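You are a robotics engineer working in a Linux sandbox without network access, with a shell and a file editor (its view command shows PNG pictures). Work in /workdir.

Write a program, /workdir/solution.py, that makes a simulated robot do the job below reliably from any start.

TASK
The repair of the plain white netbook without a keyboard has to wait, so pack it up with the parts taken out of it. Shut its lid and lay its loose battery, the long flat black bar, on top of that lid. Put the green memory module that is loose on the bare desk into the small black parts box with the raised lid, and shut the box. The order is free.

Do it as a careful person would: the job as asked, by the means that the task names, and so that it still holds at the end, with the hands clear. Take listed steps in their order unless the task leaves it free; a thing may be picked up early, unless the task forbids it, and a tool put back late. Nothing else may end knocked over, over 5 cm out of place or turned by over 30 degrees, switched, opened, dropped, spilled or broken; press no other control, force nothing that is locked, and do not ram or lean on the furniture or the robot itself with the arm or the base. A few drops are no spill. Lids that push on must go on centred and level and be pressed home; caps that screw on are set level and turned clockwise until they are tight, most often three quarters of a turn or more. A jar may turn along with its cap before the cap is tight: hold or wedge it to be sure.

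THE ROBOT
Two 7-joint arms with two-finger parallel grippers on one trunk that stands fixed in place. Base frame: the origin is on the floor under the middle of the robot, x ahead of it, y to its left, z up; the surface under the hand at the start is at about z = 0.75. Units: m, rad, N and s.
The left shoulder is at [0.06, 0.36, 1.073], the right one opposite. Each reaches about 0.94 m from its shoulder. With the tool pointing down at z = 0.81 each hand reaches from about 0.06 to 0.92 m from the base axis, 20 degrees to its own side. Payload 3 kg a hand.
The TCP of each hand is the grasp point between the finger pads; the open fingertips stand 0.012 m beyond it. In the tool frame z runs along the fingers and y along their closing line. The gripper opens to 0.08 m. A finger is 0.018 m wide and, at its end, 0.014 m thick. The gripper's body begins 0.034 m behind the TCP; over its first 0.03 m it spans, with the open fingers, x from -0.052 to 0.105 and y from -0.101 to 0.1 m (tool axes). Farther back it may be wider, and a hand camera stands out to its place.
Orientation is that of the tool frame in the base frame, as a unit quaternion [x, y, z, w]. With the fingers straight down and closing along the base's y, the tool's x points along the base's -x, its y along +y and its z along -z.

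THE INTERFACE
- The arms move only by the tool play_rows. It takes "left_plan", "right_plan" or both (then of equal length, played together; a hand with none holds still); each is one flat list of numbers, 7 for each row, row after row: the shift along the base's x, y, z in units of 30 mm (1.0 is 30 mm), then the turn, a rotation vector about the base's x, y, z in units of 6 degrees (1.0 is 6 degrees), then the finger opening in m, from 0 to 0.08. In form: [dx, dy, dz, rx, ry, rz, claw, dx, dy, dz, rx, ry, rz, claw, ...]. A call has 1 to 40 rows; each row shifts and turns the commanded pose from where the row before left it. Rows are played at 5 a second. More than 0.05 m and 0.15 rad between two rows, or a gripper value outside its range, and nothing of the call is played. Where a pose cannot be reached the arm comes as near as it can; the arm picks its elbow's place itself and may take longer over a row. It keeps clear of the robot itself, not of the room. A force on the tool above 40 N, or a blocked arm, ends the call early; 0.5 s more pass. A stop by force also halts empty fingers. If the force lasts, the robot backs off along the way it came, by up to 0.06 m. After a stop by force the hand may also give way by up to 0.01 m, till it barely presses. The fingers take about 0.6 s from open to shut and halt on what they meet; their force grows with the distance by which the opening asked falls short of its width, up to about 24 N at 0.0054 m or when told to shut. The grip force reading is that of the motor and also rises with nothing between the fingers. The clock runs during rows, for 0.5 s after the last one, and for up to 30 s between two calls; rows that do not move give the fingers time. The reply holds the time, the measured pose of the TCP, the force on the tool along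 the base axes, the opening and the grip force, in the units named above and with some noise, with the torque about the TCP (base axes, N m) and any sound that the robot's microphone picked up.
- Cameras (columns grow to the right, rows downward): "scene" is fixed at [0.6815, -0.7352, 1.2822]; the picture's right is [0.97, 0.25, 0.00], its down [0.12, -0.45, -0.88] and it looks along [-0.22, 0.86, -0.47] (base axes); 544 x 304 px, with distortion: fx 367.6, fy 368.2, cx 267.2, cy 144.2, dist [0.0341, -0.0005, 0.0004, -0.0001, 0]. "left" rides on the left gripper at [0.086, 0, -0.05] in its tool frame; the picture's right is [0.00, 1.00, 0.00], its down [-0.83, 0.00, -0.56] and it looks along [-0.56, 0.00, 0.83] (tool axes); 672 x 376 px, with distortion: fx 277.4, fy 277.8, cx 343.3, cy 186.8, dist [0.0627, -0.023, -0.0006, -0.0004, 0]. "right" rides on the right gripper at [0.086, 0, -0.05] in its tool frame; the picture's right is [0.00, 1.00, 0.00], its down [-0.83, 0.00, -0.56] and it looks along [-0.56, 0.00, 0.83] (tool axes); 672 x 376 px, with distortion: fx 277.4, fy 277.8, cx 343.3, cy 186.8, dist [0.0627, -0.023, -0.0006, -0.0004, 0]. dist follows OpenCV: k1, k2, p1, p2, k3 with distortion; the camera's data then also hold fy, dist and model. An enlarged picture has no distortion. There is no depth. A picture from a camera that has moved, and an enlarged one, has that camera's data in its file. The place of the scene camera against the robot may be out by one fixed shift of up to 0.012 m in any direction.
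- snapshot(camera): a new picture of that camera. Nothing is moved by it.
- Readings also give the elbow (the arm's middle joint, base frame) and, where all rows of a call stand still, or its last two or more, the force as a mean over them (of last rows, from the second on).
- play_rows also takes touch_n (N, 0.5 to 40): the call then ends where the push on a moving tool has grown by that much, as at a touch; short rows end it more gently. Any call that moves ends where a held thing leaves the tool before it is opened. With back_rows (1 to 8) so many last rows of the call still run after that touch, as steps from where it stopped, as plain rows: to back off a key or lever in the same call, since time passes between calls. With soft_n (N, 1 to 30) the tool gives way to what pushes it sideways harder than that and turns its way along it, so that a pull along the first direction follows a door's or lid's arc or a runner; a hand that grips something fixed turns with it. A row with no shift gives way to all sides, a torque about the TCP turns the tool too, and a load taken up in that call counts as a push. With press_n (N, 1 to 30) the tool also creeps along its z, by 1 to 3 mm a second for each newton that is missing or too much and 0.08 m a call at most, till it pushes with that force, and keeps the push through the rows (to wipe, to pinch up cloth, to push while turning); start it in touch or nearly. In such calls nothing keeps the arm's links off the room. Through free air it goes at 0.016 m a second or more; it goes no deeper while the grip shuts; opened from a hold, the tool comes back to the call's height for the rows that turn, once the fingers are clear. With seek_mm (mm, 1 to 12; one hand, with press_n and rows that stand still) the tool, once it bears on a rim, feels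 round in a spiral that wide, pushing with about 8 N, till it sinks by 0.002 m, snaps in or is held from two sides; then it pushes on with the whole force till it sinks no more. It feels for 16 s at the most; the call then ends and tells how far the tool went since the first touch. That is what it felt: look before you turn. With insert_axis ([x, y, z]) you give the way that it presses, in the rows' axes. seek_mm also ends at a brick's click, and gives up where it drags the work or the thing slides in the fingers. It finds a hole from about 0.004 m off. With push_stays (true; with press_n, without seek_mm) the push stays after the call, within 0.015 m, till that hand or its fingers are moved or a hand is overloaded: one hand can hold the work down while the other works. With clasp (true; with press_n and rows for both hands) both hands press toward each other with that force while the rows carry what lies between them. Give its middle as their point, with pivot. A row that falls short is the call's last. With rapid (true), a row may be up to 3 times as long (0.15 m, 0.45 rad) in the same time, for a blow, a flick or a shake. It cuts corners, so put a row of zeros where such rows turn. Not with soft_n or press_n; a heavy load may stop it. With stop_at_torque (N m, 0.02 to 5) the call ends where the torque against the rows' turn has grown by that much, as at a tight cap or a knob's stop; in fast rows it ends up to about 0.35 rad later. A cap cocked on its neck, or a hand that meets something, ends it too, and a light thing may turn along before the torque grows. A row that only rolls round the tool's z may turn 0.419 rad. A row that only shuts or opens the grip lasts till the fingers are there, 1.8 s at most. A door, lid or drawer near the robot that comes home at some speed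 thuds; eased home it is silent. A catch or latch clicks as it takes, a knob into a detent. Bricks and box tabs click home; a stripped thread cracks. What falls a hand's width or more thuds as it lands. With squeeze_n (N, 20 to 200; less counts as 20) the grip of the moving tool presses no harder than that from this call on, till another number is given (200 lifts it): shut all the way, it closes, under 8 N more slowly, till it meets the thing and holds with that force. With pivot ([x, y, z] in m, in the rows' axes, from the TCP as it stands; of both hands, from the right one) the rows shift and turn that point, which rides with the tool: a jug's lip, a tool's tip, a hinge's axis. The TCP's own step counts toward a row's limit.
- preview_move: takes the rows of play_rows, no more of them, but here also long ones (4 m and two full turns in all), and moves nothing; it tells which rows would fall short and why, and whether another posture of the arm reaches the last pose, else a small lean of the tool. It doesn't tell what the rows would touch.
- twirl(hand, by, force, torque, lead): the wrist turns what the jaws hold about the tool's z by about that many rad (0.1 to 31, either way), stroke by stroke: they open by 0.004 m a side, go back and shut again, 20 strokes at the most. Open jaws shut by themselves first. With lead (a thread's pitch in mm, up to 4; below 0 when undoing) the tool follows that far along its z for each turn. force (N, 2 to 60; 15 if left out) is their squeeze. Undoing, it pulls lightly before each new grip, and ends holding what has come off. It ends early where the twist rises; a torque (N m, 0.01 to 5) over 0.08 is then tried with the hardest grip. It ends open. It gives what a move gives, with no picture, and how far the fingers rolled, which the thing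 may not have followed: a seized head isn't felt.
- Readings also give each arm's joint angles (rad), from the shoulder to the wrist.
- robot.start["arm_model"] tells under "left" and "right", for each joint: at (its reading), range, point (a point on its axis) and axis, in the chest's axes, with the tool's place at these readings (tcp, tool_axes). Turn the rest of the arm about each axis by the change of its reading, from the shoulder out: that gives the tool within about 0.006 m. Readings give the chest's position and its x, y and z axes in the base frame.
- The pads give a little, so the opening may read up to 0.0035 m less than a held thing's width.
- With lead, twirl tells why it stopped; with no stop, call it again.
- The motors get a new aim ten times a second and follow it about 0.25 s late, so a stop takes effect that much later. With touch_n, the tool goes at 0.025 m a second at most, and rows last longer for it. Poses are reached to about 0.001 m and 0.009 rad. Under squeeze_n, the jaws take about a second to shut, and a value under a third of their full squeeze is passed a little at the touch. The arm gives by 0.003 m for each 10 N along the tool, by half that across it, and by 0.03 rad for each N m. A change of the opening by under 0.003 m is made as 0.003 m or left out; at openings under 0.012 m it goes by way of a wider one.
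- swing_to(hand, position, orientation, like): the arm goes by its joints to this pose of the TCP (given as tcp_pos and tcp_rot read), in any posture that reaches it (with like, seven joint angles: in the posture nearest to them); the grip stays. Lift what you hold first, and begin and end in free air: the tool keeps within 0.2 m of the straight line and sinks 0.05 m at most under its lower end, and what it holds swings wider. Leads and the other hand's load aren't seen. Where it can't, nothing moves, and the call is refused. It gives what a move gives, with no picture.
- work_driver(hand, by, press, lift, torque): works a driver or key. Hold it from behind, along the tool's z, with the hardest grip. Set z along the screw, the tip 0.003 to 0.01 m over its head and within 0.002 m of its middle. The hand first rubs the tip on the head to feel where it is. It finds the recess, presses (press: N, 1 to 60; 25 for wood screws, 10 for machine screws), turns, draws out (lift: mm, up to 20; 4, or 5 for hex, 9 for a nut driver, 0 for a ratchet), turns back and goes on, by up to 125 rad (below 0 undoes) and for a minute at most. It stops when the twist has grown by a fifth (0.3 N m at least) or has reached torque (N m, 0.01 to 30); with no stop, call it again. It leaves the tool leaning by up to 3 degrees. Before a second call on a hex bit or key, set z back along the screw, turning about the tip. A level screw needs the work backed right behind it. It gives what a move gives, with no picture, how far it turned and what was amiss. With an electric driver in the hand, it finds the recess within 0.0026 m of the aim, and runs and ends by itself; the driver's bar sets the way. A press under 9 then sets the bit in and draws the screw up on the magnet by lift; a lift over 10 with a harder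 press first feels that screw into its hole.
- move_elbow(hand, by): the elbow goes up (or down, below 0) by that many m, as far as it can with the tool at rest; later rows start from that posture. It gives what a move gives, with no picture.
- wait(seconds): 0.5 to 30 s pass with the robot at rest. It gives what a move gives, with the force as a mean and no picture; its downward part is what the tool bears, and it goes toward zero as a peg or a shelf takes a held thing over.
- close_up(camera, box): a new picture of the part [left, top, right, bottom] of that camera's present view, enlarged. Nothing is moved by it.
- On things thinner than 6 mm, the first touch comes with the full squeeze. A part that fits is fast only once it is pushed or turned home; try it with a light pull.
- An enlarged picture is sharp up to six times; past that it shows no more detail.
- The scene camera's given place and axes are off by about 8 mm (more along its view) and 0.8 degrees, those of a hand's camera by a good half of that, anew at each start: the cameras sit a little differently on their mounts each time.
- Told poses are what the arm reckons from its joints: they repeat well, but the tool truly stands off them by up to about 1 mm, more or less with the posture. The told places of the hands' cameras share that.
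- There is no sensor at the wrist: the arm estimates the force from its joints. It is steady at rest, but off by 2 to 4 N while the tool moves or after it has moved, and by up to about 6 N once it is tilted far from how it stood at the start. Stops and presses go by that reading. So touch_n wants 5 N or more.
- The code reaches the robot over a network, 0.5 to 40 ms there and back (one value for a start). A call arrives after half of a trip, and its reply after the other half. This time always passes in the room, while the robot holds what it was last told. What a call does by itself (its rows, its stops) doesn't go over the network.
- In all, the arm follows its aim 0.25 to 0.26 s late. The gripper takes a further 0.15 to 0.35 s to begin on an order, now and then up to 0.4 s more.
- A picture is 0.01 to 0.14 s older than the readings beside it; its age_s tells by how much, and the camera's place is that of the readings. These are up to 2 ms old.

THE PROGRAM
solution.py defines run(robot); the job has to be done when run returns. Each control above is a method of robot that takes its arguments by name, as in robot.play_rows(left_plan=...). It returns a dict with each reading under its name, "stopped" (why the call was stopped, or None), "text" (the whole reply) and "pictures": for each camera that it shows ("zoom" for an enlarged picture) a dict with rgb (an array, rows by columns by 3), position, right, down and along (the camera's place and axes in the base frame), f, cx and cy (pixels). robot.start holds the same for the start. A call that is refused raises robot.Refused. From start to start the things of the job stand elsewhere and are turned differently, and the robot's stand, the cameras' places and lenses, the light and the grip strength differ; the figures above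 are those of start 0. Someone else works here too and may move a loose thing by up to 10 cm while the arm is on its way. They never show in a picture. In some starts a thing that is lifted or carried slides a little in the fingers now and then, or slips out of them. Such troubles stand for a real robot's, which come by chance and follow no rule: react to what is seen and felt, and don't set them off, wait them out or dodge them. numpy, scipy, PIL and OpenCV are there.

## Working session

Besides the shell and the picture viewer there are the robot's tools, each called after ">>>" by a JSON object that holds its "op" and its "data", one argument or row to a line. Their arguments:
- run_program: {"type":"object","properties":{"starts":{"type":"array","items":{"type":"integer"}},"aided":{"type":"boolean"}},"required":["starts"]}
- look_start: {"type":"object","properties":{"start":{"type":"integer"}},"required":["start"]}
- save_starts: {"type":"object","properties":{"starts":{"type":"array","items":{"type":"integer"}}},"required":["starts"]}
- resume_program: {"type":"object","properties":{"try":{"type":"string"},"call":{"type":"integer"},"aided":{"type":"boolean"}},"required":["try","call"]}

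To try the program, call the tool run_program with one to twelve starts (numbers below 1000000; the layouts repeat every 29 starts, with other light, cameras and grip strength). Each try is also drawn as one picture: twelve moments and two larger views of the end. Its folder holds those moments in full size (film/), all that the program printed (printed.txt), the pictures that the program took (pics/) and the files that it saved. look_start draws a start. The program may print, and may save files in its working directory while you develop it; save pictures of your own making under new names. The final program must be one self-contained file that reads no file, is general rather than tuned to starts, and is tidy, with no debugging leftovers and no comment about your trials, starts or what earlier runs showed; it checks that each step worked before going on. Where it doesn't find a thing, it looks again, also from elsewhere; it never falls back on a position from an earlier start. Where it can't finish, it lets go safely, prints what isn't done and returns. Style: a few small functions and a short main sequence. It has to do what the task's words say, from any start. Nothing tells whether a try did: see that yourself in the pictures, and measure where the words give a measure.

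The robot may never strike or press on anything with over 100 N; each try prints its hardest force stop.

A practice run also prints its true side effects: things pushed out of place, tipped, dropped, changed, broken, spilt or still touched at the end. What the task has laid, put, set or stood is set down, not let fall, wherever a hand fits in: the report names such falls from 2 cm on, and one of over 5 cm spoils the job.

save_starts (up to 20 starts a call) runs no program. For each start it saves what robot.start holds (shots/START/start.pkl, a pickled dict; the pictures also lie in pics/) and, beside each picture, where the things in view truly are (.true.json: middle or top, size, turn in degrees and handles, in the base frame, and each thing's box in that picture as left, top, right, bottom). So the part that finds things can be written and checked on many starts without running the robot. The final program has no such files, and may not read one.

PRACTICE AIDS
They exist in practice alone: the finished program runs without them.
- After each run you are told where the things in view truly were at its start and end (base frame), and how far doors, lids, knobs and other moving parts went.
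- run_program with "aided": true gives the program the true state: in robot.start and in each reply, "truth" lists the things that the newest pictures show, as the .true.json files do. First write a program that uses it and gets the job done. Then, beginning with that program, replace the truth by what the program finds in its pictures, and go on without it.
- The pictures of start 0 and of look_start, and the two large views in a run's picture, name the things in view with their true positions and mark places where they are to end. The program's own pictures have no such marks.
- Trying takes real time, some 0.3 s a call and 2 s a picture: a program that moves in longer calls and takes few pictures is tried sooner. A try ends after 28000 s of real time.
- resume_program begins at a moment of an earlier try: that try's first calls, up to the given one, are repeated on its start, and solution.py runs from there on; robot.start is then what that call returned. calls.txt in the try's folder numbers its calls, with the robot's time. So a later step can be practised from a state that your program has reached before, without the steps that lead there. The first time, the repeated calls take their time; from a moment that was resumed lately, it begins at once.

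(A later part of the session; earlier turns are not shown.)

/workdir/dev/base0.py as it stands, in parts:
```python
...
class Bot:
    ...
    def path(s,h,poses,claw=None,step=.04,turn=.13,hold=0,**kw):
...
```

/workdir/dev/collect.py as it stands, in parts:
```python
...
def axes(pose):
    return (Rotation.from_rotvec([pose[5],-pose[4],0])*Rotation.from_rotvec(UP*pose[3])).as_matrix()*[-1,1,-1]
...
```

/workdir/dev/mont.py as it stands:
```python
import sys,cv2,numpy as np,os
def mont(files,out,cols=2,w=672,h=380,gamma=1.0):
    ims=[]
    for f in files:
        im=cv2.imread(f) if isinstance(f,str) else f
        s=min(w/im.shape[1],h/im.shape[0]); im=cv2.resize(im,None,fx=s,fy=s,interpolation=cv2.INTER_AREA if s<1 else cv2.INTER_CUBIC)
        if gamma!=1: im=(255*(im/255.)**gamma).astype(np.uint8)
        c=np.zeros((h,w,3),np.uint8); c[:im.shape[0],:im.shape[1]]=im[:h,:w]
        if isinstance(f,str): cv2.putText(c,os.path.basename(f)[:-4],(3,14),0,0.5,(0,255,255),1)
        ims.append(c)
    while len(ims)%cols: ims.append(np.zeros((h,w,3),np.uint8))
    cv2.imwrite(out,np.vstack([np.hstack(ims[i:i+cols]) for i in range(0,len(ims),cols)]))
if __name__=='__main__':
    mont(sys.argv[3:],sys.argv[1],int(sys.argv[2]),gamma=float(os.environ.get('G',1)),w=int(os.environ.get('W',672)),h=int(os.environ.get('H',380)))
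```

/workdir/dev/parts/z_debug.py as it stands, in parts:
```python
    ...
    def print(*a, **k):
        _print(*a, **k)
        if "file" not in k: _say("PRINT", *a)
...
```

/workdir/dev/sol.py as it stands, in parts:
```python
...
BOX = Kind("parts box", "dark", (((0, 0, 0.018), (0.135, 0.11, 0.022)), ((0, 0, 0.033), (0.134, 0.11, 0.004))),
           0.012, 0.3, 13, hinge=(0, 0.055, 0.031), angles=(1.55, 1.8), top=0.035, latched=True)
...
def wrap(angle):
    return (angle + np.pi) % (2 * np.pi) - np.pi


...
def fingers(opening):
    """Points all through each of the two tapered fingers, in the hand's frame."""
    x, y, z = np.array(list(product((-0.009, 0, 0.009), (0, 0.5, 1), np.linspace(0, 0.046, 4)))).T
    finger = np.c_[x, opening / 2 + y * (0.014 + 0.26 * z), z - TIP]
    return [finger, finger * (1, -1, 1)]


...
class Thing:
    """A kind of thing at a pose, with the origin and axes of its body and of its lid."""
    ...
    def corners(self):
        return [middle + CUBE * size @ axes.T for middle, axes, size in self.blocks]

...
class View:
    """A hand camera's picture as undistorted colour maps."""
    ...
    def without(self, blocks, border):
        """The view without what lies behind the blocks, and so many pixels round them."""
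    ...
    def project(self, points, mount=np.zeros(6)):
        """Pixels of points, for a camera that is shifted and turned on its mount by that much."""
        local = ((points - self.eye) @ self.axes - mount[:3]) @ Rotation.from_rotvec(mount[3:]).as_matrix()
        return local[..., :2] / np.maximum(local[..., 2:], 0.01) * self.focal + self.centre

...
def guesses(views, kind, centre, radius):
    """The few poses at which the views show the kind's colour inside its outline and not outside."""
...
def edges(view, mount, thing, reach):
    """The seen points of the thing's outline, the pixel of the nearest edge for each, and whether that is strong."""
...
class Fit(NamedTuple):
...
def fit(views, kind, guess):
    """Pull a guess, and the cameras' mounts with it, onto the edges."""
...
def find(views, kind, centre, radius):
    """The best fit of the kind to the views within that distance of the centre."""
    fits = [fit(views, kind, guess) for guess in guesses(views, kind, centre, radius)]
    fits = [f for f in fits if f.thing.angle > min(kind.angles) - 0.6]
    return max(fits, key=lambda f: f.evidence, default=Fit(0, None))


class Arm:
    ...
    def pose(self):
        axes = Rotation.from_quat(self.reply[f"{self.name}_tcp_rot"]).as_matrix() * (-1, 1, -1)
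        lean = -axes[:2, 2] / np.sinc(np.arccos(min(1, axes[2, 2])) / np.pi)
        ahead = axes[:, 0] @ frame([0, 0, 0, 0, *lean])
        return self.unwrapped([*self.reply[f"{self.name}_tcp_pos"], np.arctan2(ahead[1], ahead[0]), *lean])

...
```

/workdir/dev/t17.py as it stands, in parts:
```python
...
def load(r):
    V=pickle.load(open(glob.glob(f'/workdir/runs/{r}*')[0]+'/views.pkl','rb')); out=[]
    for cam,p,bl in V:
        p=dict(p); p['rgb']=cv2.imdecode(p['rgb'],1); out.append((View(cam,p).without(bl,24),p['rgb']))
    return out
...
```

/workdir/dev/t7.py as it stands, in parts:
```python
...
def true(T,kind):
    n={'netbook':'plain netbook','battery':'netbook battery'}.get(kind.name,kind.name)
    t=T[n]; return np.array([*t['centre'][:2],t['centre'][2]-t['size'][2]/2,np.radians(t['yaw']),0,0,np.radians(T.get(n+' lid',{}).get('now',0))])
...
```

View /tmp/a.png

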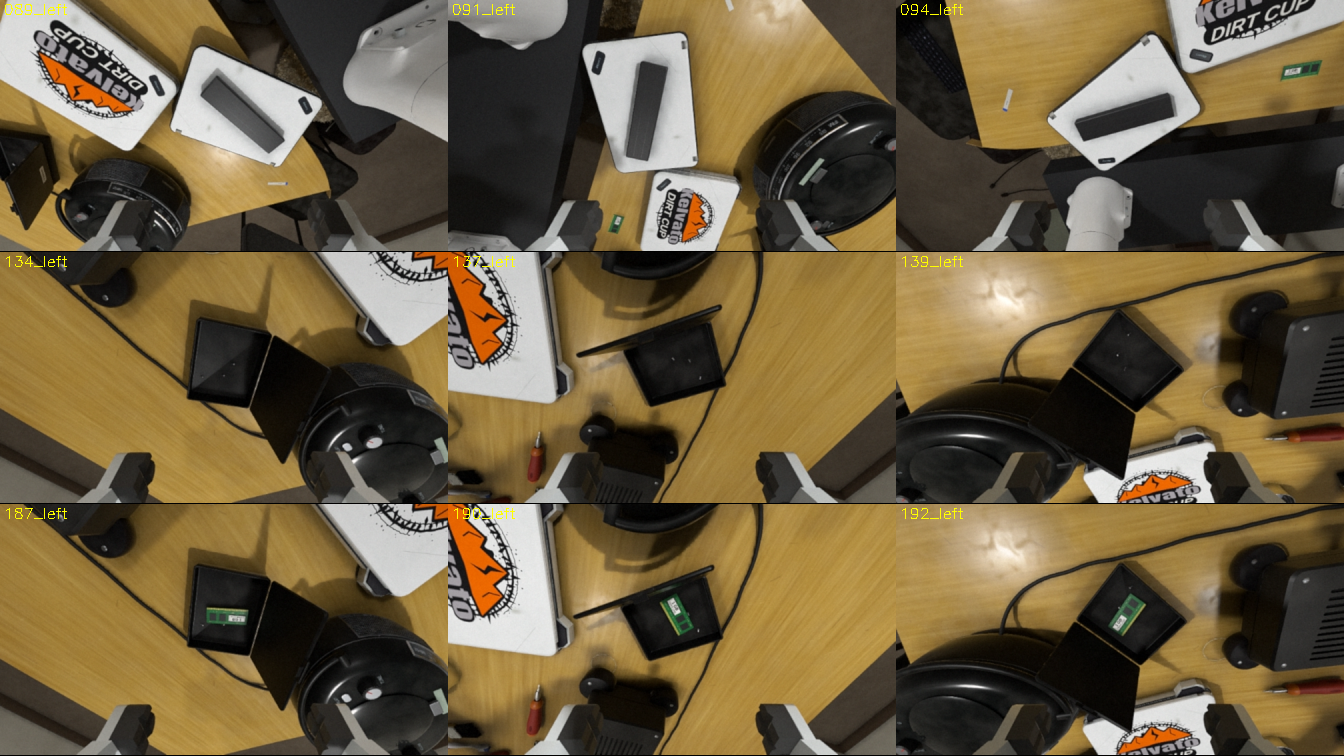

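View /tmp/b.png

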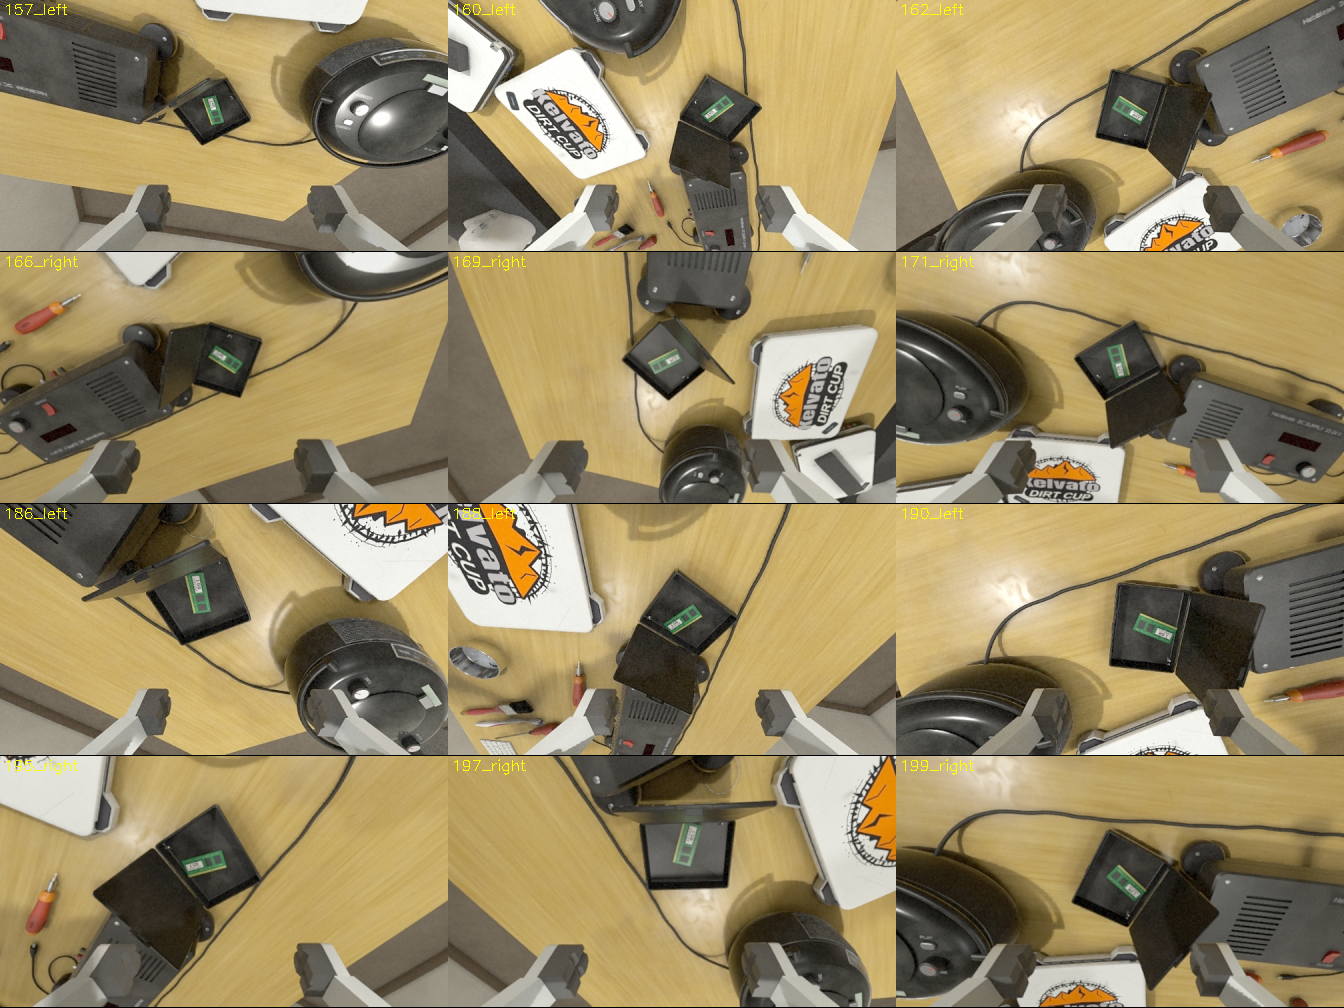

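```bash
cd /workdir/dev; cat data.py maps.py; cat parts/z_debug.py; ls ../runs/043_start669/pics | head -8; cat ../runs/043_start669/pics/157_left.json
```

```text
import pickle,cv2,glob,numpy as np,sys
def load(path):
    D=pickle.load(open(path,'rb'))
    for v in D.values():
        if isinstance(v,list):
            for p in v: p['rgb']=cv2.imdecode(p['rgb'],1)
    return D
def sets():
    f=glob.glob('/workdir/runs/*/data.pkl'); return sorted(((int(x.split('start')[1].split('/')[0]),x) for x in f))
import sys,pickle,glob,cv2,numpy as np
from mont import mont
ims=[]
for a in sys.argv[1:]:
    r,i=a.split(':'); M=pickle.load(open(glob.glob(f'/workdir/runs/{r}*')[0]+'/maps.pkl','rb'))
    ims.append(cv2.resize(cv2.applyColorMap(np.uint8(np.clip(M[int(i)]/130,0,1)*255),cv2.COLORMAP_TURBO)[::-1,::-1],None,fx=2,fy=2,interpolation=0))
mont(ims,'/workdir/view/m.png',3,480,420)


import time, pickle
np.set_printoptions(precision=3, suppress=True, linewidth=200)
_log = open("log.txt", "w", buffering=1)
_T0 = time.time()
def _say(*a): print(f"{time.time()-_T0:5.0f}", *a, file=_log)
def _wrap(owner, name, show):
    f = owner[name] if isinstance(owner, dict) else getattr(owner, name)
    def g(*a, **k):
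        r = f(*a, **k); show(r, *a, **k); return r
    if isinstance(owner, dict): owner[name] = g
    else: setattr(owner, name, g)
_G = globals()
_wrap(_G, "find", lambda r, v, k, c, rad: _say("find", k.name, len(v), "views r", rad, "->", round(r.evidence), r.thing and r.thing.pose))
_wrap(_G, "plan_shutting", lambda r, *a: _say("plan_shut", r[1].name, round(r[0], 2), "entry", r[2], "press", r[4]))
_wrap(_G, "plan_grip", lambda r, b, a, t, o, *x: _say("plan_grip", a.name, round(o, 3), t.kind.blocks[0][1][1], round(r.cost, 2), r.pose, round(r.opening, 3)))
_wrap(_G, "plan_drop", lambda r, b, g, h, *x: _say("   plan_drop", h.kind.name, round(r[0], 2), r[1], "gap %.3f margin %.3f spare %.3f" % (h.gap(posed(HAND, r[1])).min(), h.margins(posed(g.load, r[1])).min(), g.arm.spare(r[1])[0])))
_play = Arm.play
def _played(s, goals, step, **how):
    had = bool(s.load); r = "SLIP"
    try: r = _play(s, goals, step, **how); return r
    finally:
        short = "SHORT " + s.reply["text"].split("out of reach")[1][:150] if "out of reach" in s.reply["text"] else ""
        if r or how or had or short or not goals:
            _say("play", s.name, "t", s.reply["t"], how, "at", s.pose(), "F", s.reply[s.name + "_force"], "open", s.width(), r and r[:70], "CLICK" * ("click" in s.reply["text"]), "THUD" * ("thud" in s.reply["text"]) + short)
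Arm.play = _played
_VIEWS = []
_vinit = View.__init__
def _vi(s, camera, picture):
    _vinit(s, camera, picture); p = dict(picture); p["rgb"] = cv2.imencode(".png", p["rgb"])[1]
    _VIEWS.append([camera, p, []]); _say("view", len(_VIEWS) - 1, camera, s.eye)
View.__init__ = _vi
def _seen(r, arm, *a): _VIEWS[-1][2] = [posed(block, arm.pose()) for block in fingers(arm.width())]
_wrap(Arm, "look", _seen)
_print = print
_run = run
def run(robot):
    global print
    def print(*a, **k):
        _print(*a, **k)
        if "file" not in k: _say("PRINT", *a)
    try: _run(robot)
    finally: pickle.dump(_VIEWS, open("views.pkl", "wb")); _say("end")
_MAPS = []
def _mapped(r, s, *ig):
    if ig: _MAPS.append(np.uint8((s.heights - DESK) * 1000)); pickle.dump(_MAPS, open("maps.pkl", "wb"))
_wrap(Bench, "map_heights", _mapped)
_wrap(_G, "plan_transfer", lambda r, b, t, *x: _say("chosen", r[0].arm.name, "cost %.2f offset %.3f opening %.3f pitch %.2f" % (r[0].cost, r[0].load[:, 0].mean(), r[0].opening, np.hypot(*r[0].pose[4:])), "skew %.2f" % ((r[0].pose[3] - t.pose[3] + np.pi / 2) % np.pi - np.pi / 2), "to", r[1]))
_wrap(Bench, "clearing", lambda r, s: (_say("clearing", r.at, r.blocks[0][2]), np.save("free0.npy", s.free[0]), np.save("heights.npy", s.heights)))
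000_left.json
000_left.png
000_right.json
000_right.png
000_scene.json
000_scene.png
005_left.json
005_left.png
{"position": [0.6072, -0.0848, 1.1303], "right": [-0.2737, 0.9619, 0.0005], "down": [0.8148, 0.2316, 0.5315], "along": [0.5111, 0.1458, -0.8471], "f": 277.4, "cx": 343.3, "cy": 186.8, "fy": 277.8, "dist": [0.0627, -0.023, -0.0006, -0.0004, 0], "model": "radial", "age_s": 0.05}
```

```bash
cd /workdir/dev; cat > picfit.py <<'E'
import json,glob,sys,cv2,numpy as np
from sol import *
np.set_printoptions(precision=3,suppress=True,linewidth=200)
def view(run,n):
    f=glob.glob(f'/workdir/runs/{run}/pics/{n:03d}_*.png')[0]; p=json.load(open(f[:-3]+'json')); p['rgb']=cv2.imread(f)[...,::-1].copy()
    cam=f.split('_')[-1][:-4]; v=View(cam,p); v.rgb=p['rgb']; v.lens=(np.array([[p['f'],0,p['cx']],[0,p['fy'],p['cy']],[0,0,1]]),np.array(p['dist'],float))
    # hand pose from camera
    Rc=np.array([[0,1,0],[-0.83,0,-0.56],[-0.56,0,0.83]]).T
    Rt=v.axes@np.linalg.inv(Rc); tcp=v.eye-Rt@np.array([0.086,0,-0.05]); A=Rt*(-1,1,-1)
    return v.without([f@A.T+tcp for f in fingers(0.08)],24)
def draw(v,things):
    im=cv2.undistort(v.rgb,*v.lens)[...,::-1].copy(); im=np.uint8(255*(im/255.)**0.6)
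    for t,c in zip(things,[(0,0,255),(255,0,0),(255,0,255)]):
        for k in t.corners(): cv2.polylines(im,[cv2.convexHull(np.int32(v.project(k)))],True,c,1)
    return im
if __name__=='__main__':
    from mont import mont
    run=sys.argv[1]; ims=[]
    for ring in sys.argv[4:]:
        vs=[view(run,int(n)) for n in ring.split(',')]
        spot=np.array([float(sys.argv[2]),float(sys.argv[3])])
        res=[]
        for kind in (BOX,BOX._replace(angles=(0,0.5,1))):
            fits=sorted([fit(vs,kind,g) for g in guesses(vs,kind,spot,0.13)],key=lambda f:-f.evidence)
            for f in fits[:4]: print(ring,kind.angles,round(f.evidence),f.thing.pose,np.degrees(f.thing.pose[[3,6]]))
            res.append(find(vs,kind,spot,0.13).thing)
        ims+=[draw(v,res) for v in vs]
    mont(ims,'/tmp/c.png',3,448,252)
E
python3 picfit.py 043_start669 0.80 -0.074 96,98,100,105,107,110 139,142,144,148,151,153 157,160,162,166,169,171; cut -c1-60 ../runs/043_start669/calls.txt | sed -n 76,141p | tr '\n' ';'
```

```text
96,98,100,105,107,110 (1.55, 1.8) 144 [ 0.803 -0.075  0.751  2.394  0.017  0.013  1.878] [137.174 107.579]
96,98,100,105,107,110 (1.55, 1.8) -74 [ 0.8   -0.078  0.75   5.548 -0.005  0.012  1.456] [317.857  83.405]
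96,98,100,105,107,110 (1.55, 1.8) -85 [ 0.8   -0.078  0.75   5.547 -0.006  0.011  1.511] [317.834  86.601]
96,98,100,105,107,110 (1.55, 1.8) -128 [ 0.785 -0.076  0.752  3.979  0.008  0.014  1.418] [228.007  81.238]
96,98,100,105,107,110 (0, 0.5, 1) 146 [ 0.802 -0.075  0.75   5.548 -0.007  0.004 -0.071] [317.876  -4.053]
96,98,100,105,107,110 (0, 0.5, 1) 145 [ 0.802 -0.075  0.748  2.407 -0.002  0.007  0.048] [137.884   2.736]
96,98,100,105,107,110 (0, 0.5, 1) -2 [ 0.786 -0.076  0.751  3.979  0.004  0.006 -0.012] [227.975  -0.671]
96,98,100,105,107,110 (0, 0.5, 1) -3 [ 0.786 -0.076  0.75   0.838  0.005  0.006  0.001] [47.992  0.054]
139,142,144,148,151,153 (1.55, 1.8) 135 [ 0.802 -0.074  0.751  2.393  0.009  0.009  1.906] [137.108 109.225]
139,142,144,148,151,153 (1.55, 1.8) -86 [ 0.799 -0.078  0.75   5.542 -0.006  0.011  1.46 ] [317.508  83.637]
139,142,144,148,151,153 (1.55, 1.8) -130 [ 0.799 -0.078  0.75   5.537 -0.003  0.01   1.558] [317.263  89.255]
139,142,144,148,151,153 (1.55, 1.8) -138 [ 0.784 -0.077  0.753  3.976  0.009  0.016  1.38 ] [227.813  79.071]
139,142,144,148,151,153 (0, 0.5, 1) 146 [ 0.801 -0.075  0.748  2.404 -0.003  0.01   0.033] [137.756   1.886]
139,142,144,148,151,153 (0, 0.5, 1) 131 [ 0.801 -0.075  0.75   5.544 -0.008  0.005 -0.066] [317.63   -3.786]
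139,142,144,148,151,153 (0, 0.5, 1) 0 [ 0.785 -0.078  0.751  0.828  0.001 -0.     0.285] [47.448 16.318]
139,142,144,148,151,153 (0, 0.5, 1) -5 [ 0.785 -0.077  0.751  3.98   0.005  0.003  0.021] [228.05    1.199]
157,160,162,166,169,171 (1.55, 1.8) 101 [ 0.802 -0.076  0.751  2.395  0.002  0.01   1.895] [137.218 108.551]
157,160,162,166,169,171 (1.55, 1.8) 97 [ 0.802 -0.076  0.751  2.396  0.003  0.011  1.893] [137.276 108.461]
157,160,162,166,169,171 (1.55, 1.8) -85 [ 0.8   -0.077  0.75   5.541  0.003  0.002  1.395] [317.476  79.905]
157,160,162,166,169,171 (1.55, 1.8) -89 [ 0.8   -0.077  0.75   5.542  0.002  0.002  1.412] [317.541  80.926]
157,160,162,166,169,171 (0, 0.5, 1) 116 [ 0.802 -0.075  0.75   5.541 -0.006  0.002 -0.082] [317.456  -4.717]
157,160,162,166,169,171 (0, 0.5, 1) 113 [ 0.802 -0.075  0.75   5.541 -0.008  0.004 -0.076] [317.489  -4.38 ]
157,160,162,166,169,171 (0, 0.5, 1) 110 [ 0.802 -0.076  0.75   2.406 -0.003  0.008 -0.018] [137.842  -1.053]
157,160,162,166,169,171 (0, 0.5, 1) 107 [ 0.802 -0.076  0.75   2.407 -0.004  0.008 -0.019] [137.911  -1.099]
76 234.3 s snapshot;77 238.7 s play_rows;78 238.7 s snapshot;79 244.8 s play_rows;80 245.9 s swing_to;81 249.8 s play_rows;82 249.8 s snapshot;83 254.0 s play_rows;84 254.0 s snapshot;85 258.2 s play_rows;86 258.2 s snapshot;87 269.5 s play_rows;88 269.5 s snapshot;89 273.7 s play_rows;90 273.7 s snapshot;91 277.8 s play_rows;92 277.9 s snapshot;93 292.7 s play_rows;94 298.5 s play_rows;95 301.6 s play_rows;96 304.3 s play_rows;97 305.6 s play_rows;98 306.5 s play_rows;99 310.4 s play_rows;100 311.7 s play_rows;101 317.1 s play_rows;102 318.5 s play_rows;103 322.4 s play_rows;104 324.4 s play_rows;105 326.4 s play_rows;106 328.1 s play_rows;107 330.0 s play_rows;108 336.3 s play_rows;109 337.9 s swing_to;110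 342.2 s play_rows;111 342.2 s snapshot;112 346.2 s play_rows;113 346.2 s snapshot;114 350.6 s play_rows;115 350.6 s snapshot;116 356.8 s play_rows;117 358.7 s swing_to;118 362.6 s play_rows;119 362.6 s snapshot;120 366.8 s play_rows;121 366.8 s snapshot;122 370.9 s play_rows;123 371.0 s snapshot;124 379.2 s play_rows;125 380.9 s swing_to;126 385.2 s play_rows;127 385.2 s snapshot;128 389.2 s play_rows;129 389.2 s snapshot;130 393.3 s play_rows;131 393.3 s snapshot;132 399.9 s play_rows;133 401.9 s swing_to;134 405.8 s play_rows;135 405.8 s snapshot;136 410.0 s play_rows;137 410.0 s snapshot;138 413.8 s play_rows;139 413.8 s snapshot;140 438.8 s play_rows;141 442.3 s play_rows;
```

```bash
cd /workdir/dev; cat > t22.py <<'E'
from picfit import *
run='043_start669'
for ring in ((139,142,144,148,151,153),(96,98,100,105,107,110)):
  vs=[view(run,n) for n in ring]
  for dx,dy in ((0,0),(.001,0),(0,.001),(-.001,0),(0,-.001),(.002,.002),(.003,0),(0,.003),(-.002,-.002),(.0005,-.0005)):
    spot=np.array([0.802+dx,-0.074+dy])
    g=guesses(vs,BOX,spot,0.13)
    fits=[fit(vs,BOX,p) for p in g]
    i=int(np.argmax([f.evidence for f in fits]))
    print(dx,dy,i,round(fits[i].evidence),fits[i].thing.pose,g[i], [ (k,np.round(p[[0,1,3,6]],3)) for k,p in enumerate(g) if abs(wrap(p[3]-2.4))<0.5])
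E
python3 t22.py
```

```text
0 0 0 42 [ 0.802 -0.075  0.752  2.409 -0.002  0.011  1.844] [ 0.805 -0.071  0.75   2.409  0.     0.     1.8  ] [(0, array([ 0.805, -0.071,  2.409,  1.8  ]))]
0.001 0 0 42 [ 0.802 -0.075  0.752  2.409 -0.003  0.011  1.843] [ 0.806 -0.071  0.75   2.409  0.     0.     1.8  ] [(0, array([ 0.806, -0.071,  2.409,  1.8  ]))]
0 0.001 0 42 [ 0.802 -0.075  0.752  2.409 -0.002  0.011  1.843] [ 0.805 -0.07   0.75   2.409  0.     0.     1.8  ] [(0, array([ 0.805, -0.07 ,  2.409,  1.8  ]))]
-0.001 0 0 53 [ 0.802 -0.075  0.752  2.408 -0.003  0.013  1.838] [ 0.804 -0.071  0.75   2.409  0.     0.     1.8  ] [(0, array([ 0.804, -0.071,  2.409,  1.8  ]))]
0 -0.001 0 52 [ 0.802 -0.075  0.752  2.408 -0.003  0.013  1.839] [ 0.805 -0.072  0.75   2.409  0.     0.     1.8  ] [(0, array([ 0.805, -0.072,  2.409,  1.8  ]))]
0.002 0.002 0 48 [ 0.802 -0.075  0.752  2.408 -0.001  0.014  1.841] [ 0.807 -0.076  0.75   2.409  0.     0.     1.8  ] [(0, array([ 0.807, -0.076,  2.409,  1.8  ]))]
0.003 0 0 143 [ 0.802 -0.075  0.751  2.391  0.009  0.011  1.908] [ 0.801 -0.071  0.75   2.409  0.     0.     1.8  ] [(0, array([ 0.801, -0.071,  2.409,  1.8  ]))]
0 0.003 0 150 [ 0.802 -0.075  0.751  2.392  0.009  0.009  1.91 ] [ 0.805 -0.075  0.75   2.409  0.     0.     1.8  ] [(0, array([ 0.805, -0.075,  2.409,  1.8  ]))]
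-0.002 -0.002 0 148 [ 0.802 -0.075  0.751  2.392  0.009  0.009  1.91 ] [ 0.803 -0.073  0.75   2.409  0.     0.     1.8  ] [(0, array([ 0.803, -0.073,  2.409,  1.8  ]))]
0.0005 -0.0005 0 82 [ 0.802 -0.075  0.751  2.4    0.006  0.014  1.873] [ 0.805 -0.071  0.75   2.409  0.     0.     1.8  ] [(0, array([ 0.806, -0.072,  2.409,  1.8  ]))]
0 0 0 92 [ 0.803 -0.075  0.751  2.405  0.008  0.016  1.861] [ 0.805 -0.071  0.75   2.409  0.     0.     1.8  ] [(0, array([ 0.805, -0.071,  2.409,  1.8  ]))]
0.001 0 0 105 [ 0.803 -0.075  0.751  2.405  0.01   0.018  1.858] [ 0.806 -0.071  0.75   2.409  0.     0.     1.8  ] [(0, array([ 0.806, -0.071,  2.409,  1.8  ]))]
0 0.001 0 101 [ 0.803 -0.075  0.751  2.405  0.009  0.017  1.857] [ 0.805 -0.07   0.75   2.409  0.     0.     1.8  ] [(0, array([ 0.805, -0.07 ,  2.409,  1.8  ]))]
-0.001 0 0 146 [ 0.803 -0.075  0.752  2.395  0.017  0.013  1.878] [ 0.804 -0.071  0.75   2.409  0.     0.     1.8  ] [(0, array([ 0.804, -0.071,  2.409,  1.8  ]))]
0 -0.001 0 144 [ 0.803 -0.075  0.751  2.395  0.017  0.014  1.877] [ 0.805 -0.072  0.75   2.409  0.     0.     1.8  ] [(0, array([ 0.805, -0.072,  2.409,  1.8  ]))]
0.002 0.002 0 108 [ 0.803 -0.075  0.751  2.404  0.01   0.019  1.857] [ 0.807 -0.076  0.75   2.409  0.     0.     1.8  ] [(0, array([ 0.807, -0.076,  2.409,  1.8  ]))]
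0.003 0 0 143 [ 0.803 -0.075  0.751  2.394  0.018  0.014  1.876] [ 0.801 -0.071  0.75   2.513  0.     0.     1.8  ] [(0, array([ 0.801, -0.071,  2.513,  1.8  ])), (2, array([ 0.808, -0.078,  1.99 ,  1.8  ]))]
0 0.003 0 144 [ 0.803 -0.075  0.751  2.394  0.016  0.014  1.877] [ 0.805 -0.075  0.75   2.409  0.     0.     1.8  ] [(0, array([ 0.805, -0.075,  2.409,  1.8  ]))]
-0.002 -0.002 0 144 [ 0.803 -0.075  0.752  2.394  0.018  0.014  1.876] [ 0.803 -0.073  0.75   2.409  0.     0.     1.8  ] [(0, array([ 0.803, -0.073,  2.409,  1.8  ]))]
0.0005 -0.0005 0 105 [ 0.803 -0.075  0.751  2.403  0.009  0.019  1.857] [ 0.805 -0.071  0.75   2.409  0.     0.     1.8  ] [(0, array([ 0.806, -0.072,  2.409,  1.8  ]))]
```

```bash
cd /workdir/runs; ls | wc -l; ls */views.pkl | wc -l; grep -h "find parts box" 02[3-9]*/log.txt 03*/log.txt | grep "r 0.13" | awk '{print $5, $11, int($11/$5)}' | sort -k3 -n | awk '{c[$3]++} END {for (k in c) print k, c[k]}' | sort -n | tr '\n' ';'; echo; grep -h "find netbook" 02[3-9]*/log.txt 03*/log.txt | grep "r 0.13" | awk '{print $4, $10, int($10/$4/3)*3}' | sort -k3 -n | awk '{c[$3]++} END {for (k in c) print k, c[k]}' | sort -n | tr '\n' ';'; echo; grep -h "find memory" 02[3-9]*/log.txt 03*/log.txt | grep "r 0.13" | awk '{print $5, $11, int($11/$5)}' | sort -k3 -n | awk '{c[$3]++} END {for (k in c) print k, c[k]}' | sort -n | tr '\n' ';'; echo; grep -h "find battery" 02[3-9]*/log.txt 03*/log.txt | grep "r 0.13" | awk '{print $4, $10, int($10/$4/2)*2}' | sort -k3 -n | awk '{c[$3]++} END {for (k in c) print k, c[k]}' | sort -n | tr '\n' ';'; echo; head -60 031_start638/log.txt | cut -c1-150
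```

```text
131
71
0 158;
0 121;
0 122;
0 83;head: cannot open '031_start638/log.txt' for reading: No such file or directory
```

```bash
cd /workdir/runs; ls -d 031* 029* | tr '\n' ' '; ls 029_start*/ | head -12; grep -E "find|view" $(ls -d 029* | head -1)/log.txt | cut -c1-150 | head -70
```

```text
029_start604 029_start605 029_start606 029_start607 029_start608 029_start609 029_start615 029_start616 029_start617 029_start622 029_start625 029_start629 031_start638 031_start641 031_start644 031_start646 031_start648 031_start651 031_start652 031_start653 031_start655 031_start658 031_start661 031_start665 029_start604/:
calls.txt
film
film.png
log.txt
maps.pkl
pics
printed.txt
solution.py
views.pkl

029_start605/:
    4 view 0 left [0.483 0.023 1.2  ]
    7 view 1 left [0.526 0.323 1.201]
    9 view 2 left [0.78 0.16 1.2 ]
   15 view 3 right [ 0.482 -0.022  1.201]
   17 view 4 right [ 0.525 -0.323  1.201]
   20 view 5 right [ 0.779 -0.159  1.201]
   42 find netbook 6 views r 0.48 -> 218 [ 0.319  0.202  0.75   5.211  0.005 -0.     2.353]
   49 view 6 left [0.216 0.089 1.13 ]
   52 view 7 left [0.331 0.334 1.132]
   55 view 8 left [0.466 0.158 1.13 ]
   69 find netbook 3 views r 0.13 -> 217 [ 0.32   0.201  0.75   5.21  -0.002 -0.007  2.335]
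  157 view 9 left [0.218 0.088 1.13 ]
  159 view 10 left [0.328 0.332 1.129]
  162 view 11 left [0.466 0.157 1.13 ]
  171 find netbook 3 views r 0.13 -> 213 [ 0.317  0.2    0.751  2.063  0.005 -0.007 -0.028]
  186 find battery 6 views r 0.48 -> 147 [ 0.549 -0.224  0.745  0.003  0.003  0.002  0.   ]
  192 view 12 right [ 0.492 -0.126  1.03 ]
  196 view 13 right [ 0.496 -0.32   1.031]
  198 view 14 right [ 0.661 -0.221  1.031]
  208 find battery 3 views r 0.13 -> 152 [ 0.55  -0.223  0.748  0.003  0.001  0.    -0.   ]
  312 view 15 left [0.212 0.088 1.131]
  315 view 16 left [0.33  0.329 1.13 ]
  318 view 17 left [0.462 0.154 1.13 ]
  325 find netbook 3 views r 0.13 -> 213 [ 0.317  0.2    0.75   5.204  0.002 -0.009 -0.035]
  330 find battery 3 views r 0.13 -> 143 [ 0.315  0.2    0.783  2.412  0.005 -0.004  0.   ]
  338 find parts box 6 views r 0.48 -> 89 [ 0.804 -0.001  0.751  0.073  0.008  0.003  1.76 ]
  344 view 18 left [ 0.689 -0.075  1.05 ]
  347 view 19 left [0.737 0.124 1.05 ]
  350 view 20 left [ 0.886 -0.007  1.05 ]
  357 view 21 right [0.691 0.073 1.051]
  360 view 22 right [ 0.737 -0.127  1.05 ]
  363 view 23 right [0.883 0.006 1.05 ]
  374 find parts box 6 views r 0.13 -> 227 [ 0.805 -0.002  0.751  0.064  0.013  0.007  1.783]
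  382 find memory module 6 views r 0.48 -> 39 [ 0.338 -0.149  0.745  1.581  0.001 -0.     0.   ]
  388 view 24 right [ 0.255 -0.085  1.02 ]
  391 view 25 right [ 0.323 -0.252  1.02 ]
  394 view 26 right [ 0.433 -0.109  1.02 ]
  400 find memory module 3 views r 0.13 -> 66 [ 0.341 -0.148  0.744  1.585  0.     0.    -0.   ]
  495 view 27 left [ 0.693 -0.075  1.05 ]
  498 view 28 left [0.74  0.123 1.051]
  502 view 29 left [ 0.886 -0.009  1.049]
  508 view 30 right [0.693 0.072 1.052]
  512 view 31 right [ 0.737 -0.128  1.05 ]
  515 view 32 right [0.885 0.005 1.05 ]
  521 find parts box 6 views r 0.13 -> 207 [ 0.799 -0.003  0.751  6.363  0.014  0.006  1.785]
  526 find memory module 6 views r 0.13 -> 125 [ 0.808 -0.005  0.761  1.609  0.001 -0.     0.   ]
  532 find parts box 6 views r 0.13 -> 198 [ 0.799 -0.003  0.751  0.08   0.016  0.006  1.785]
```

```bash
cd /workdir/dev; cat > rings.py <<'E'
import glob,json,os,numpy as np,pickle
out=[]
for run in sorted(os.listdir('/workdir/runs')):
    if not run[:3].isdigit() or int(run[:3])<23 or not os.path.isdir(f'/workdir/runs/{run}/pics'): continue
    groups=[]
    for f in sorted(glob.glob(f'/workdir/runs/{run}/pics/*.json')):
        n=os.path.basename(f)
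        if 'true' in n or 'scene' in n or n.startswith('000'): continue
        p=json.load(open(f)); z=p['position'][2]; k=int(n[:3])
        hit=np.array(p['position'])+np.array(p['along'])*(0.75-z)/p['along'][2]
        g=groups[-1] if groups else None
        if g and abs(g['z']-z)<0.006 and k-g['n'][-1]<=6 and np.linalg.norm(np.mean(g['hit'],0)-hit)<0.12 and len(g['n'])<6: g['n'].append(k); g['hit'].append(hit)
        else: groups.append(dict(run=run,z=z,n=[k],hit=[hit]))
    out+=groups
for g in out: g['spot']=np.mean(g['hit'],0)[:2]
pickle.dump(out,open('rings.pkl','wb'))
from collections import Counter
print(Counter((round(g['z'],2),len(g['n'])) for g in out))
E
python3 rings.py
```

```text
Counter({(1.13, 3): 195, (1.05, 6): 157, (1.2, 3): 140, (1.02, 3): 81, (1.03, 3): 70, (1.02, 6): 35, (1.05, 1): 30, (1.05, 5): 30, (0.85, 1): 6, (0.83, 1): 5, (0.82, 1): 4, (0.81, 2): 3, (0.84, 1): 3, (0.8, 1): 3, (1.2, 2): 2, (1.2, 4): 2, (0.99, 1): 2, (0.87, 1): 2, (1.09, 6): 1, (0.81, 6): 1, (0.95, 1): 1, (0.89, 1): 1, (1.13, 1): 1, (1.13, 5): 1, (1.03, 6): 1})
```

```bash
cd /workdir/dev; cat > t23.py <<'E'
import pickle,sys,time
from picfit import *
import sol
def fitv(views, kind, guess, reaches=(14,9,5,3,2), nfev=8):
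    mount = [0.003] * 3 + [0.005] * 3
    spread = np.array([0.05, 0.05, 0.02 if kind.heights[-1] else 0.002, 0.5, 0.015, 0.015, 0.3, *mount, *mount])
    def unpack(x):
        return Thing(kind, guess + (x * spread)[:7]), dict(zip(("left", "right"), (x * spread)[7:].reshape(2, 6)))
    def misses(x, soft):
        thing, mounts = unpack(x)
        corners = np.vstack(thing.corners())
        miss = np.concatenate([((v.project(mix @ corners, mounts[v.camera]) - edge) * normal).sum(axis=1)[strong]
                               for v, (mix, normal, edge, strong) in zip(views, matches)])
        return np.r_[2 * x, np.sign(miss) * np.sqrt(np.log1p((miss / soft) ** 2)) * soft]
    x = np.zeros(len(spread))
    for reach in reaches:
        thing, mounts = unpack(x)
        matches = [edges(v, mounts[v.camera], thing, reach) for v in views]
        x = least_squares(misses, x, args=[reach / 3], max_nfev=nfev).x
    strong = np.concatenate([match[3] for match in matches])
    return Fit(strong.sum() - (~strong).sum() - x @ x, unpack(x)[0])
V={'cur':{}, 'nfev25':dict(nfev=25),'more':dict(reaches=(14,9,9,6,5,4,3,2)),'more2':dict(reaches=(14,12,9,7,5,3,2)),'twice':None}
if __name__=='__main__':
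  R=[g for g in pickle.load(open('rings.pkl','rb')) if round(g['z'],2)==1.05 and len(g['n'])>=5]
  rng=np.random.default_rng(0); part=int(sys.argv[1])
  for g in R[part::2]:
    vs=[view(g['run'],n) for n in g['n']]; row={k:[] for k in V}; T={k:0 for k in V}
    for j in range(3):
        gs=guesses(vs,BOX,g['spot']+rng.normal(0,.004,2),0.13)[:1]
        for k,kw in V.items():
            t=time.time()
            f=fitv(vs,BOX,gs[0],**(kw or {}))
            if kw is None: f=fitv(vs,BOX,f.thing.pose)
            row[k].append(round(f.evidence/len(vs))); T[k]+=time.time()-t
    print(g['run'],g['n'][0],*[f"{k} {min(v)} {max(v)} {T[k]/3:.2f}" for k,v in row.items()],flush=True)
E
(OMP_NUM_THREADS=1 python3 t23.py 0 > t23_0.txt &  OMP_NUM_THREADS=1 python3 t23.py 1 > t23_1.txt & wait); cat t23_?.txt | sort -k4 -n | head -40
```

```text
043_start669 142 cur -7 -4 0.15 nfev25 -6 -4 0.33 more -3 5 0.24 more2 4 5 0.21 twice 5 7 0.31
043_start669 98 cur -6 0 0.15 nfev25 -5 -2 0.34 more 6 7 0.24 more2 5 7 0.21 twice 18 19 0.31
038_start655 205 cur 4 40 0.16 nfev25 4 40 0.34 more 3 40 0.26 more2 3 40 0.23 twice 3 40 0.33
038_start655 251 cur 6 42 0.16 nfev25 6 42 0.30 more 5 42 0.25 more2 6 42 0.23 twice 6 42 0.32
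043_start669 188 cur 19 20 0.15 nfev25 17 19 0.27 more 17 18 0.25 more2 17 19 0.21 twice 18 20 0.31
031_start665 142 cur 22 22 0.15 nfev25 22 22 0.19 more 22 22 0.25 more2 22 22 0.22 twice 21 21 0.31
031_start665 99 cur 22 22 0.16 nfev25 22 22 0.20 more 22 22 0.25 more2 22 22 0.23 twice 22 23 0.32
029_start607 141 cur 24 27 0.18 nfev25 24 24 0.36 more 23 23 0.28 more2 25 26 0.24 twice 22 23 0.35
038_start655 153 cur 24 35 0.16 nfev25 22 34 0.28 more 34 38 0.25 more2 36 39 0.22 twice 34 39 0.32
029_start607 97 cur 25 27 0.17 nfev25 22 23 0.34 more 24 25 0.26 more2 26 29 0.23 twice 24 26 0.33
024_start582 145 cur 26 26 0.20 nfev25 26 26 0.26 more 25 26 0.31 more2 25 26 0.28 twice 27 27 0.41
024_start582 99 cur 26 26 0.21 nfev25 25 26 0.28 more 25 26 0.31 more2 26 26 0.27 twice 26 26 0.44
041_start406 333 cur 26 27 0.17 nfev25 27 27 0.28 more 26 26 0.27 more2 26 27 0.24 twice 27 27 0.34
043_start676 141 cur 26 26 0.16 nfev25 26 27 0.24 more 27 27 0.25 more2 26 27 0.22 twice 26 27 0.32
032_start655 278 cur 27 44 0.18 nfev25 27 44 0.35 more 26 44 0.27 more2 42 44 0.25 twice 28 44 0.35
041_start406 378 cur 27 27 0.17 nfev25 27 27 0.28 more 27 28 0.27 more2 27 27 0.24 twice 27 27 0.34
041_start406 466 cur 27 27 0.18 nfev25 26 28 0.28 more 27 27 0.27 more2 27 28 0.24 twice 27 27 0.35
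023_start580 98 cur 28 29 0.19 nfev25 28 29 0.32 more 29 29 0.29 more2 27 28 0.26 twice 30 30 0.37
041_start406 243 cur 28 28 0.17 nfev25 28 28 0.28 more 28 28 0.27 more2 27 28 0.24 twice 28 28 0.34
041_start406 288 cur 28 28 0.17 nfev25 28 28 0.28 more 28 28 0.27 more2 27 28 0.24 twice 27 28 0.34
041_start406 422 cur 28 28 0.17 nfev25 28 28 0.26 more 28 28 0.27 more2 28 29 0.24 twice 29 29 0.34
043_start678 95 cur 28 29 0.18 nfev25 28 29 0.31 more 29 29 0.29 more2 29 29 0.25 twice 29 29 0.36
041_start406 196 cur 29 29 0.17 nfev25 29 30 0.29 more 29 29 0.27 more2 29 29 0.24 twice 29 29 0.34
041_start406 506 cur 29 29 0.17 nfev25 29 29 0.28 more 29 29 0.27 more2 29 30 0.24 twice 29 29 0.35
043_start678 138 cur 29 29 0.17 nfev25 29 29 0.19 more 29 29 0.26 more2 29 29 0.23 twice 28 29 0.33
029_start609 173 cur 30 30 0.18 nfev25 30 30 0.29 more 30 30 0.29 more2 30 30 0.25 twice 32 32 0.37
031_start638 167 cur 30 31 0.18 nfev25 30 31 0.21 more 30 30 0.30 more2 30 30 0.26 twice 30 30 0.37
043_start674 139 cur 30 31 0.18 nfev25 30 31 0.30 more 31 31 0.29 more2 31 31 0.25 twice 29 30 0.36
024_start591 137 cur 31 32 0.20 nfev25 32 32 0.39 more 31 32 0.33 more2 32 32 0.28 twice 32 32 0.41
031_start638 125 cur 31 31 0.19 nfev25 31 31 0.27 more 31 31 0.30 more2 31 32 0.26 twice 31 31 0.37
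043_start667 97 cur 31 31 0.18 nfev25 31 31 0.22 more 31 31 0.28 more2 31 31 0.24 twice 31 31 0.35
043_start676 96 cur 31 31 0.18 nfev25 31 31 0.23 more 31 31 0.28 more2 30 31 0.26 twice 31 31 0.37
029_start604 138 cur 32 32 0.21 nfev25 32 33 0.33 more 33 33 0.33 more2 32 33 0.29 twice 32 32 0.42
029_start609 131 cur 32 32 0.20 nfev25 32 32 0.30 more 31 32 0.31 more2 31 32 0.27 twice 33 34 0.39
029_start609 95 cur 32 32 0.19 nfev25 32 32 0.31 more 31 31 0.30 more2 32 33 0.26 twice 34 34 0.37
043_start674 96 cur 32 33 0.18 nfev25 32 32 0.27 more 31 32 0.29 more2 32 33 0.25 twice 32 32 0.36
023_start601 99 cur 33 35 0.21 nfev25 31 34 0.34 more 34 34 0.30 more2 32 34 0.26 twice 34 35 0.40
024_start589 123 cur 33 34 0.22 nfev25 33 34 0.43 more 33 34 0.34 more2 34 35 0.30 twice 34 34 0.43
024_start589 159 cur 33 33 0.24 nfev25 32 33 0.44 more 32 33 0.35 more2 33 33 0.30 twice 32 33 0.42
024_start589 202 cur 33 33 0.20 nfev25 33 33 0.33 more 34 34 0.32 more2 33 33 0.29 twice 33 33 0.40
```

```bash
cd /workdir; ls shots/2 shots/2/pics; python3 - <<'E'
import json,glob
for s in range(29):
    t=json.load(open(glob.glob(f'/workdir/shots/{s}/pics/*scene.true.json')[0]))
    t=t if isinstance(t,list) else t.get('things',t)
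    b=[x for x in t if x['name'] in('parts box','parts box lid')]
    print(s,[{k:v for k,v in x.items() if k not in('box','name')} for x in b] if s in (2,) else [x['centre'] for x in b])
E
```

```text
shots/2:
pics
start.pkl

shots/2/pics:
000_left.json
000_left.png
000_left.true.json
000_right.json
000_right.png
000_right.true.json
000_scene.json
000_scene.png
000_scene.true.json
0 [[0.734, -0.015, 0.765], [0.674, 0.013, 0.835]]
1 [[0.811, 0.061, 0.768], [0.804, 0.127, 0.838]]
2 [{'centre': [0.803, -0.073, 0.768], 'size': [0.136, 0.11, 0.03], 'yaw': 138.0, 'tilt': 4, 'foot_top_z': [0.749, 0.787]}, {'centre': [0.752, -0.129, 0.832], 'handles': [[0.74, -0.143, 0.887]], 'moves': 'turns', 'axis': [0.74, -0.67, 0.0], 'pivot': [0.765, -0.115, 0.78], 'now': 104.5, 'shut_open': [0.0, 105.0]}]
3 [[0.749, -0.025, 0.765], [0.697, 0.016, 0.835]]
4 [[0.784, 0.034, 0.766], [0.739, 0.091, 0.833]]
5 [[0.738, -0.014, 0.765], [0.799, 0.012, 0.835]]
6 [[0.783, -0.054, 0.765], [0.717, -0.056, 0.835]]
7 [[0.831, 0.012, 0.765], [0.823, -0.054, 0.835]]
8 [[0.848, -0.02, 0.767], [0.801, 0.029, 0.835]]
9 [[0.828, -0.008, 0.765], [0.838, 0.057, 0.835]]
10 [[0.817, -0.021, 0.767], [0.868, -0.061, 0.838]]
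11 [[0.783, 0.002, 0.765], [0.778, 0.068, 0.835]]
12 [[0.777, -0.043, 0.765], [0.843, -0.037, 0.835]]
13 [[0.81, -0.024, 0.768], [0.748, 0.012, 0.833]]
14 [[0.799, -0.022, 0.765], [0.74, -0.029, 0.836]]
15 [[0.763, -0.036, 0.765], [0.697, -0.041, 0.835]]
16 [[0.782, 0.006, 0.765], [0.785, 0.077, 0.834]]
17 [[0.784, 0.017, 0.765], [0.729, 0.009, 0.836]]
18 [[0.84, -0.063, 0.767], [0.819, -0.131, 0.836]]
19 [[0.825, -0.045, 0.768], [0.796, 0.02, 0.837]]
20 [[0.795, 0.04, 0.765], [0.807, -0.025, 0.835]]
21 [[0.845, -0.001, 0.765], [0.857, 0.064, 0.835]]
22 [[0.835, -0.056, 0.765], [0.846, 0.009, 0.835]]
23 [[0.731, -0.017, 0.765], [0.666, -0.03, 0.835]]
24 [[0.805, -0.005, 0.766], [0.799, 0.063, 0.836]]
25 [[0.748, -0.056, 0.765], [0.754, -0.122, 0.835]]
26 [[0.837, -0.055, 0.767], [0.887, -0.102, 0.838]]
27 [[0.81, -0.062, 0.767], [0.783, -0.123, 0.836]]
28 [[0.769, -0.024, 0.765], [0.725, 0.025, 0.835]]
```

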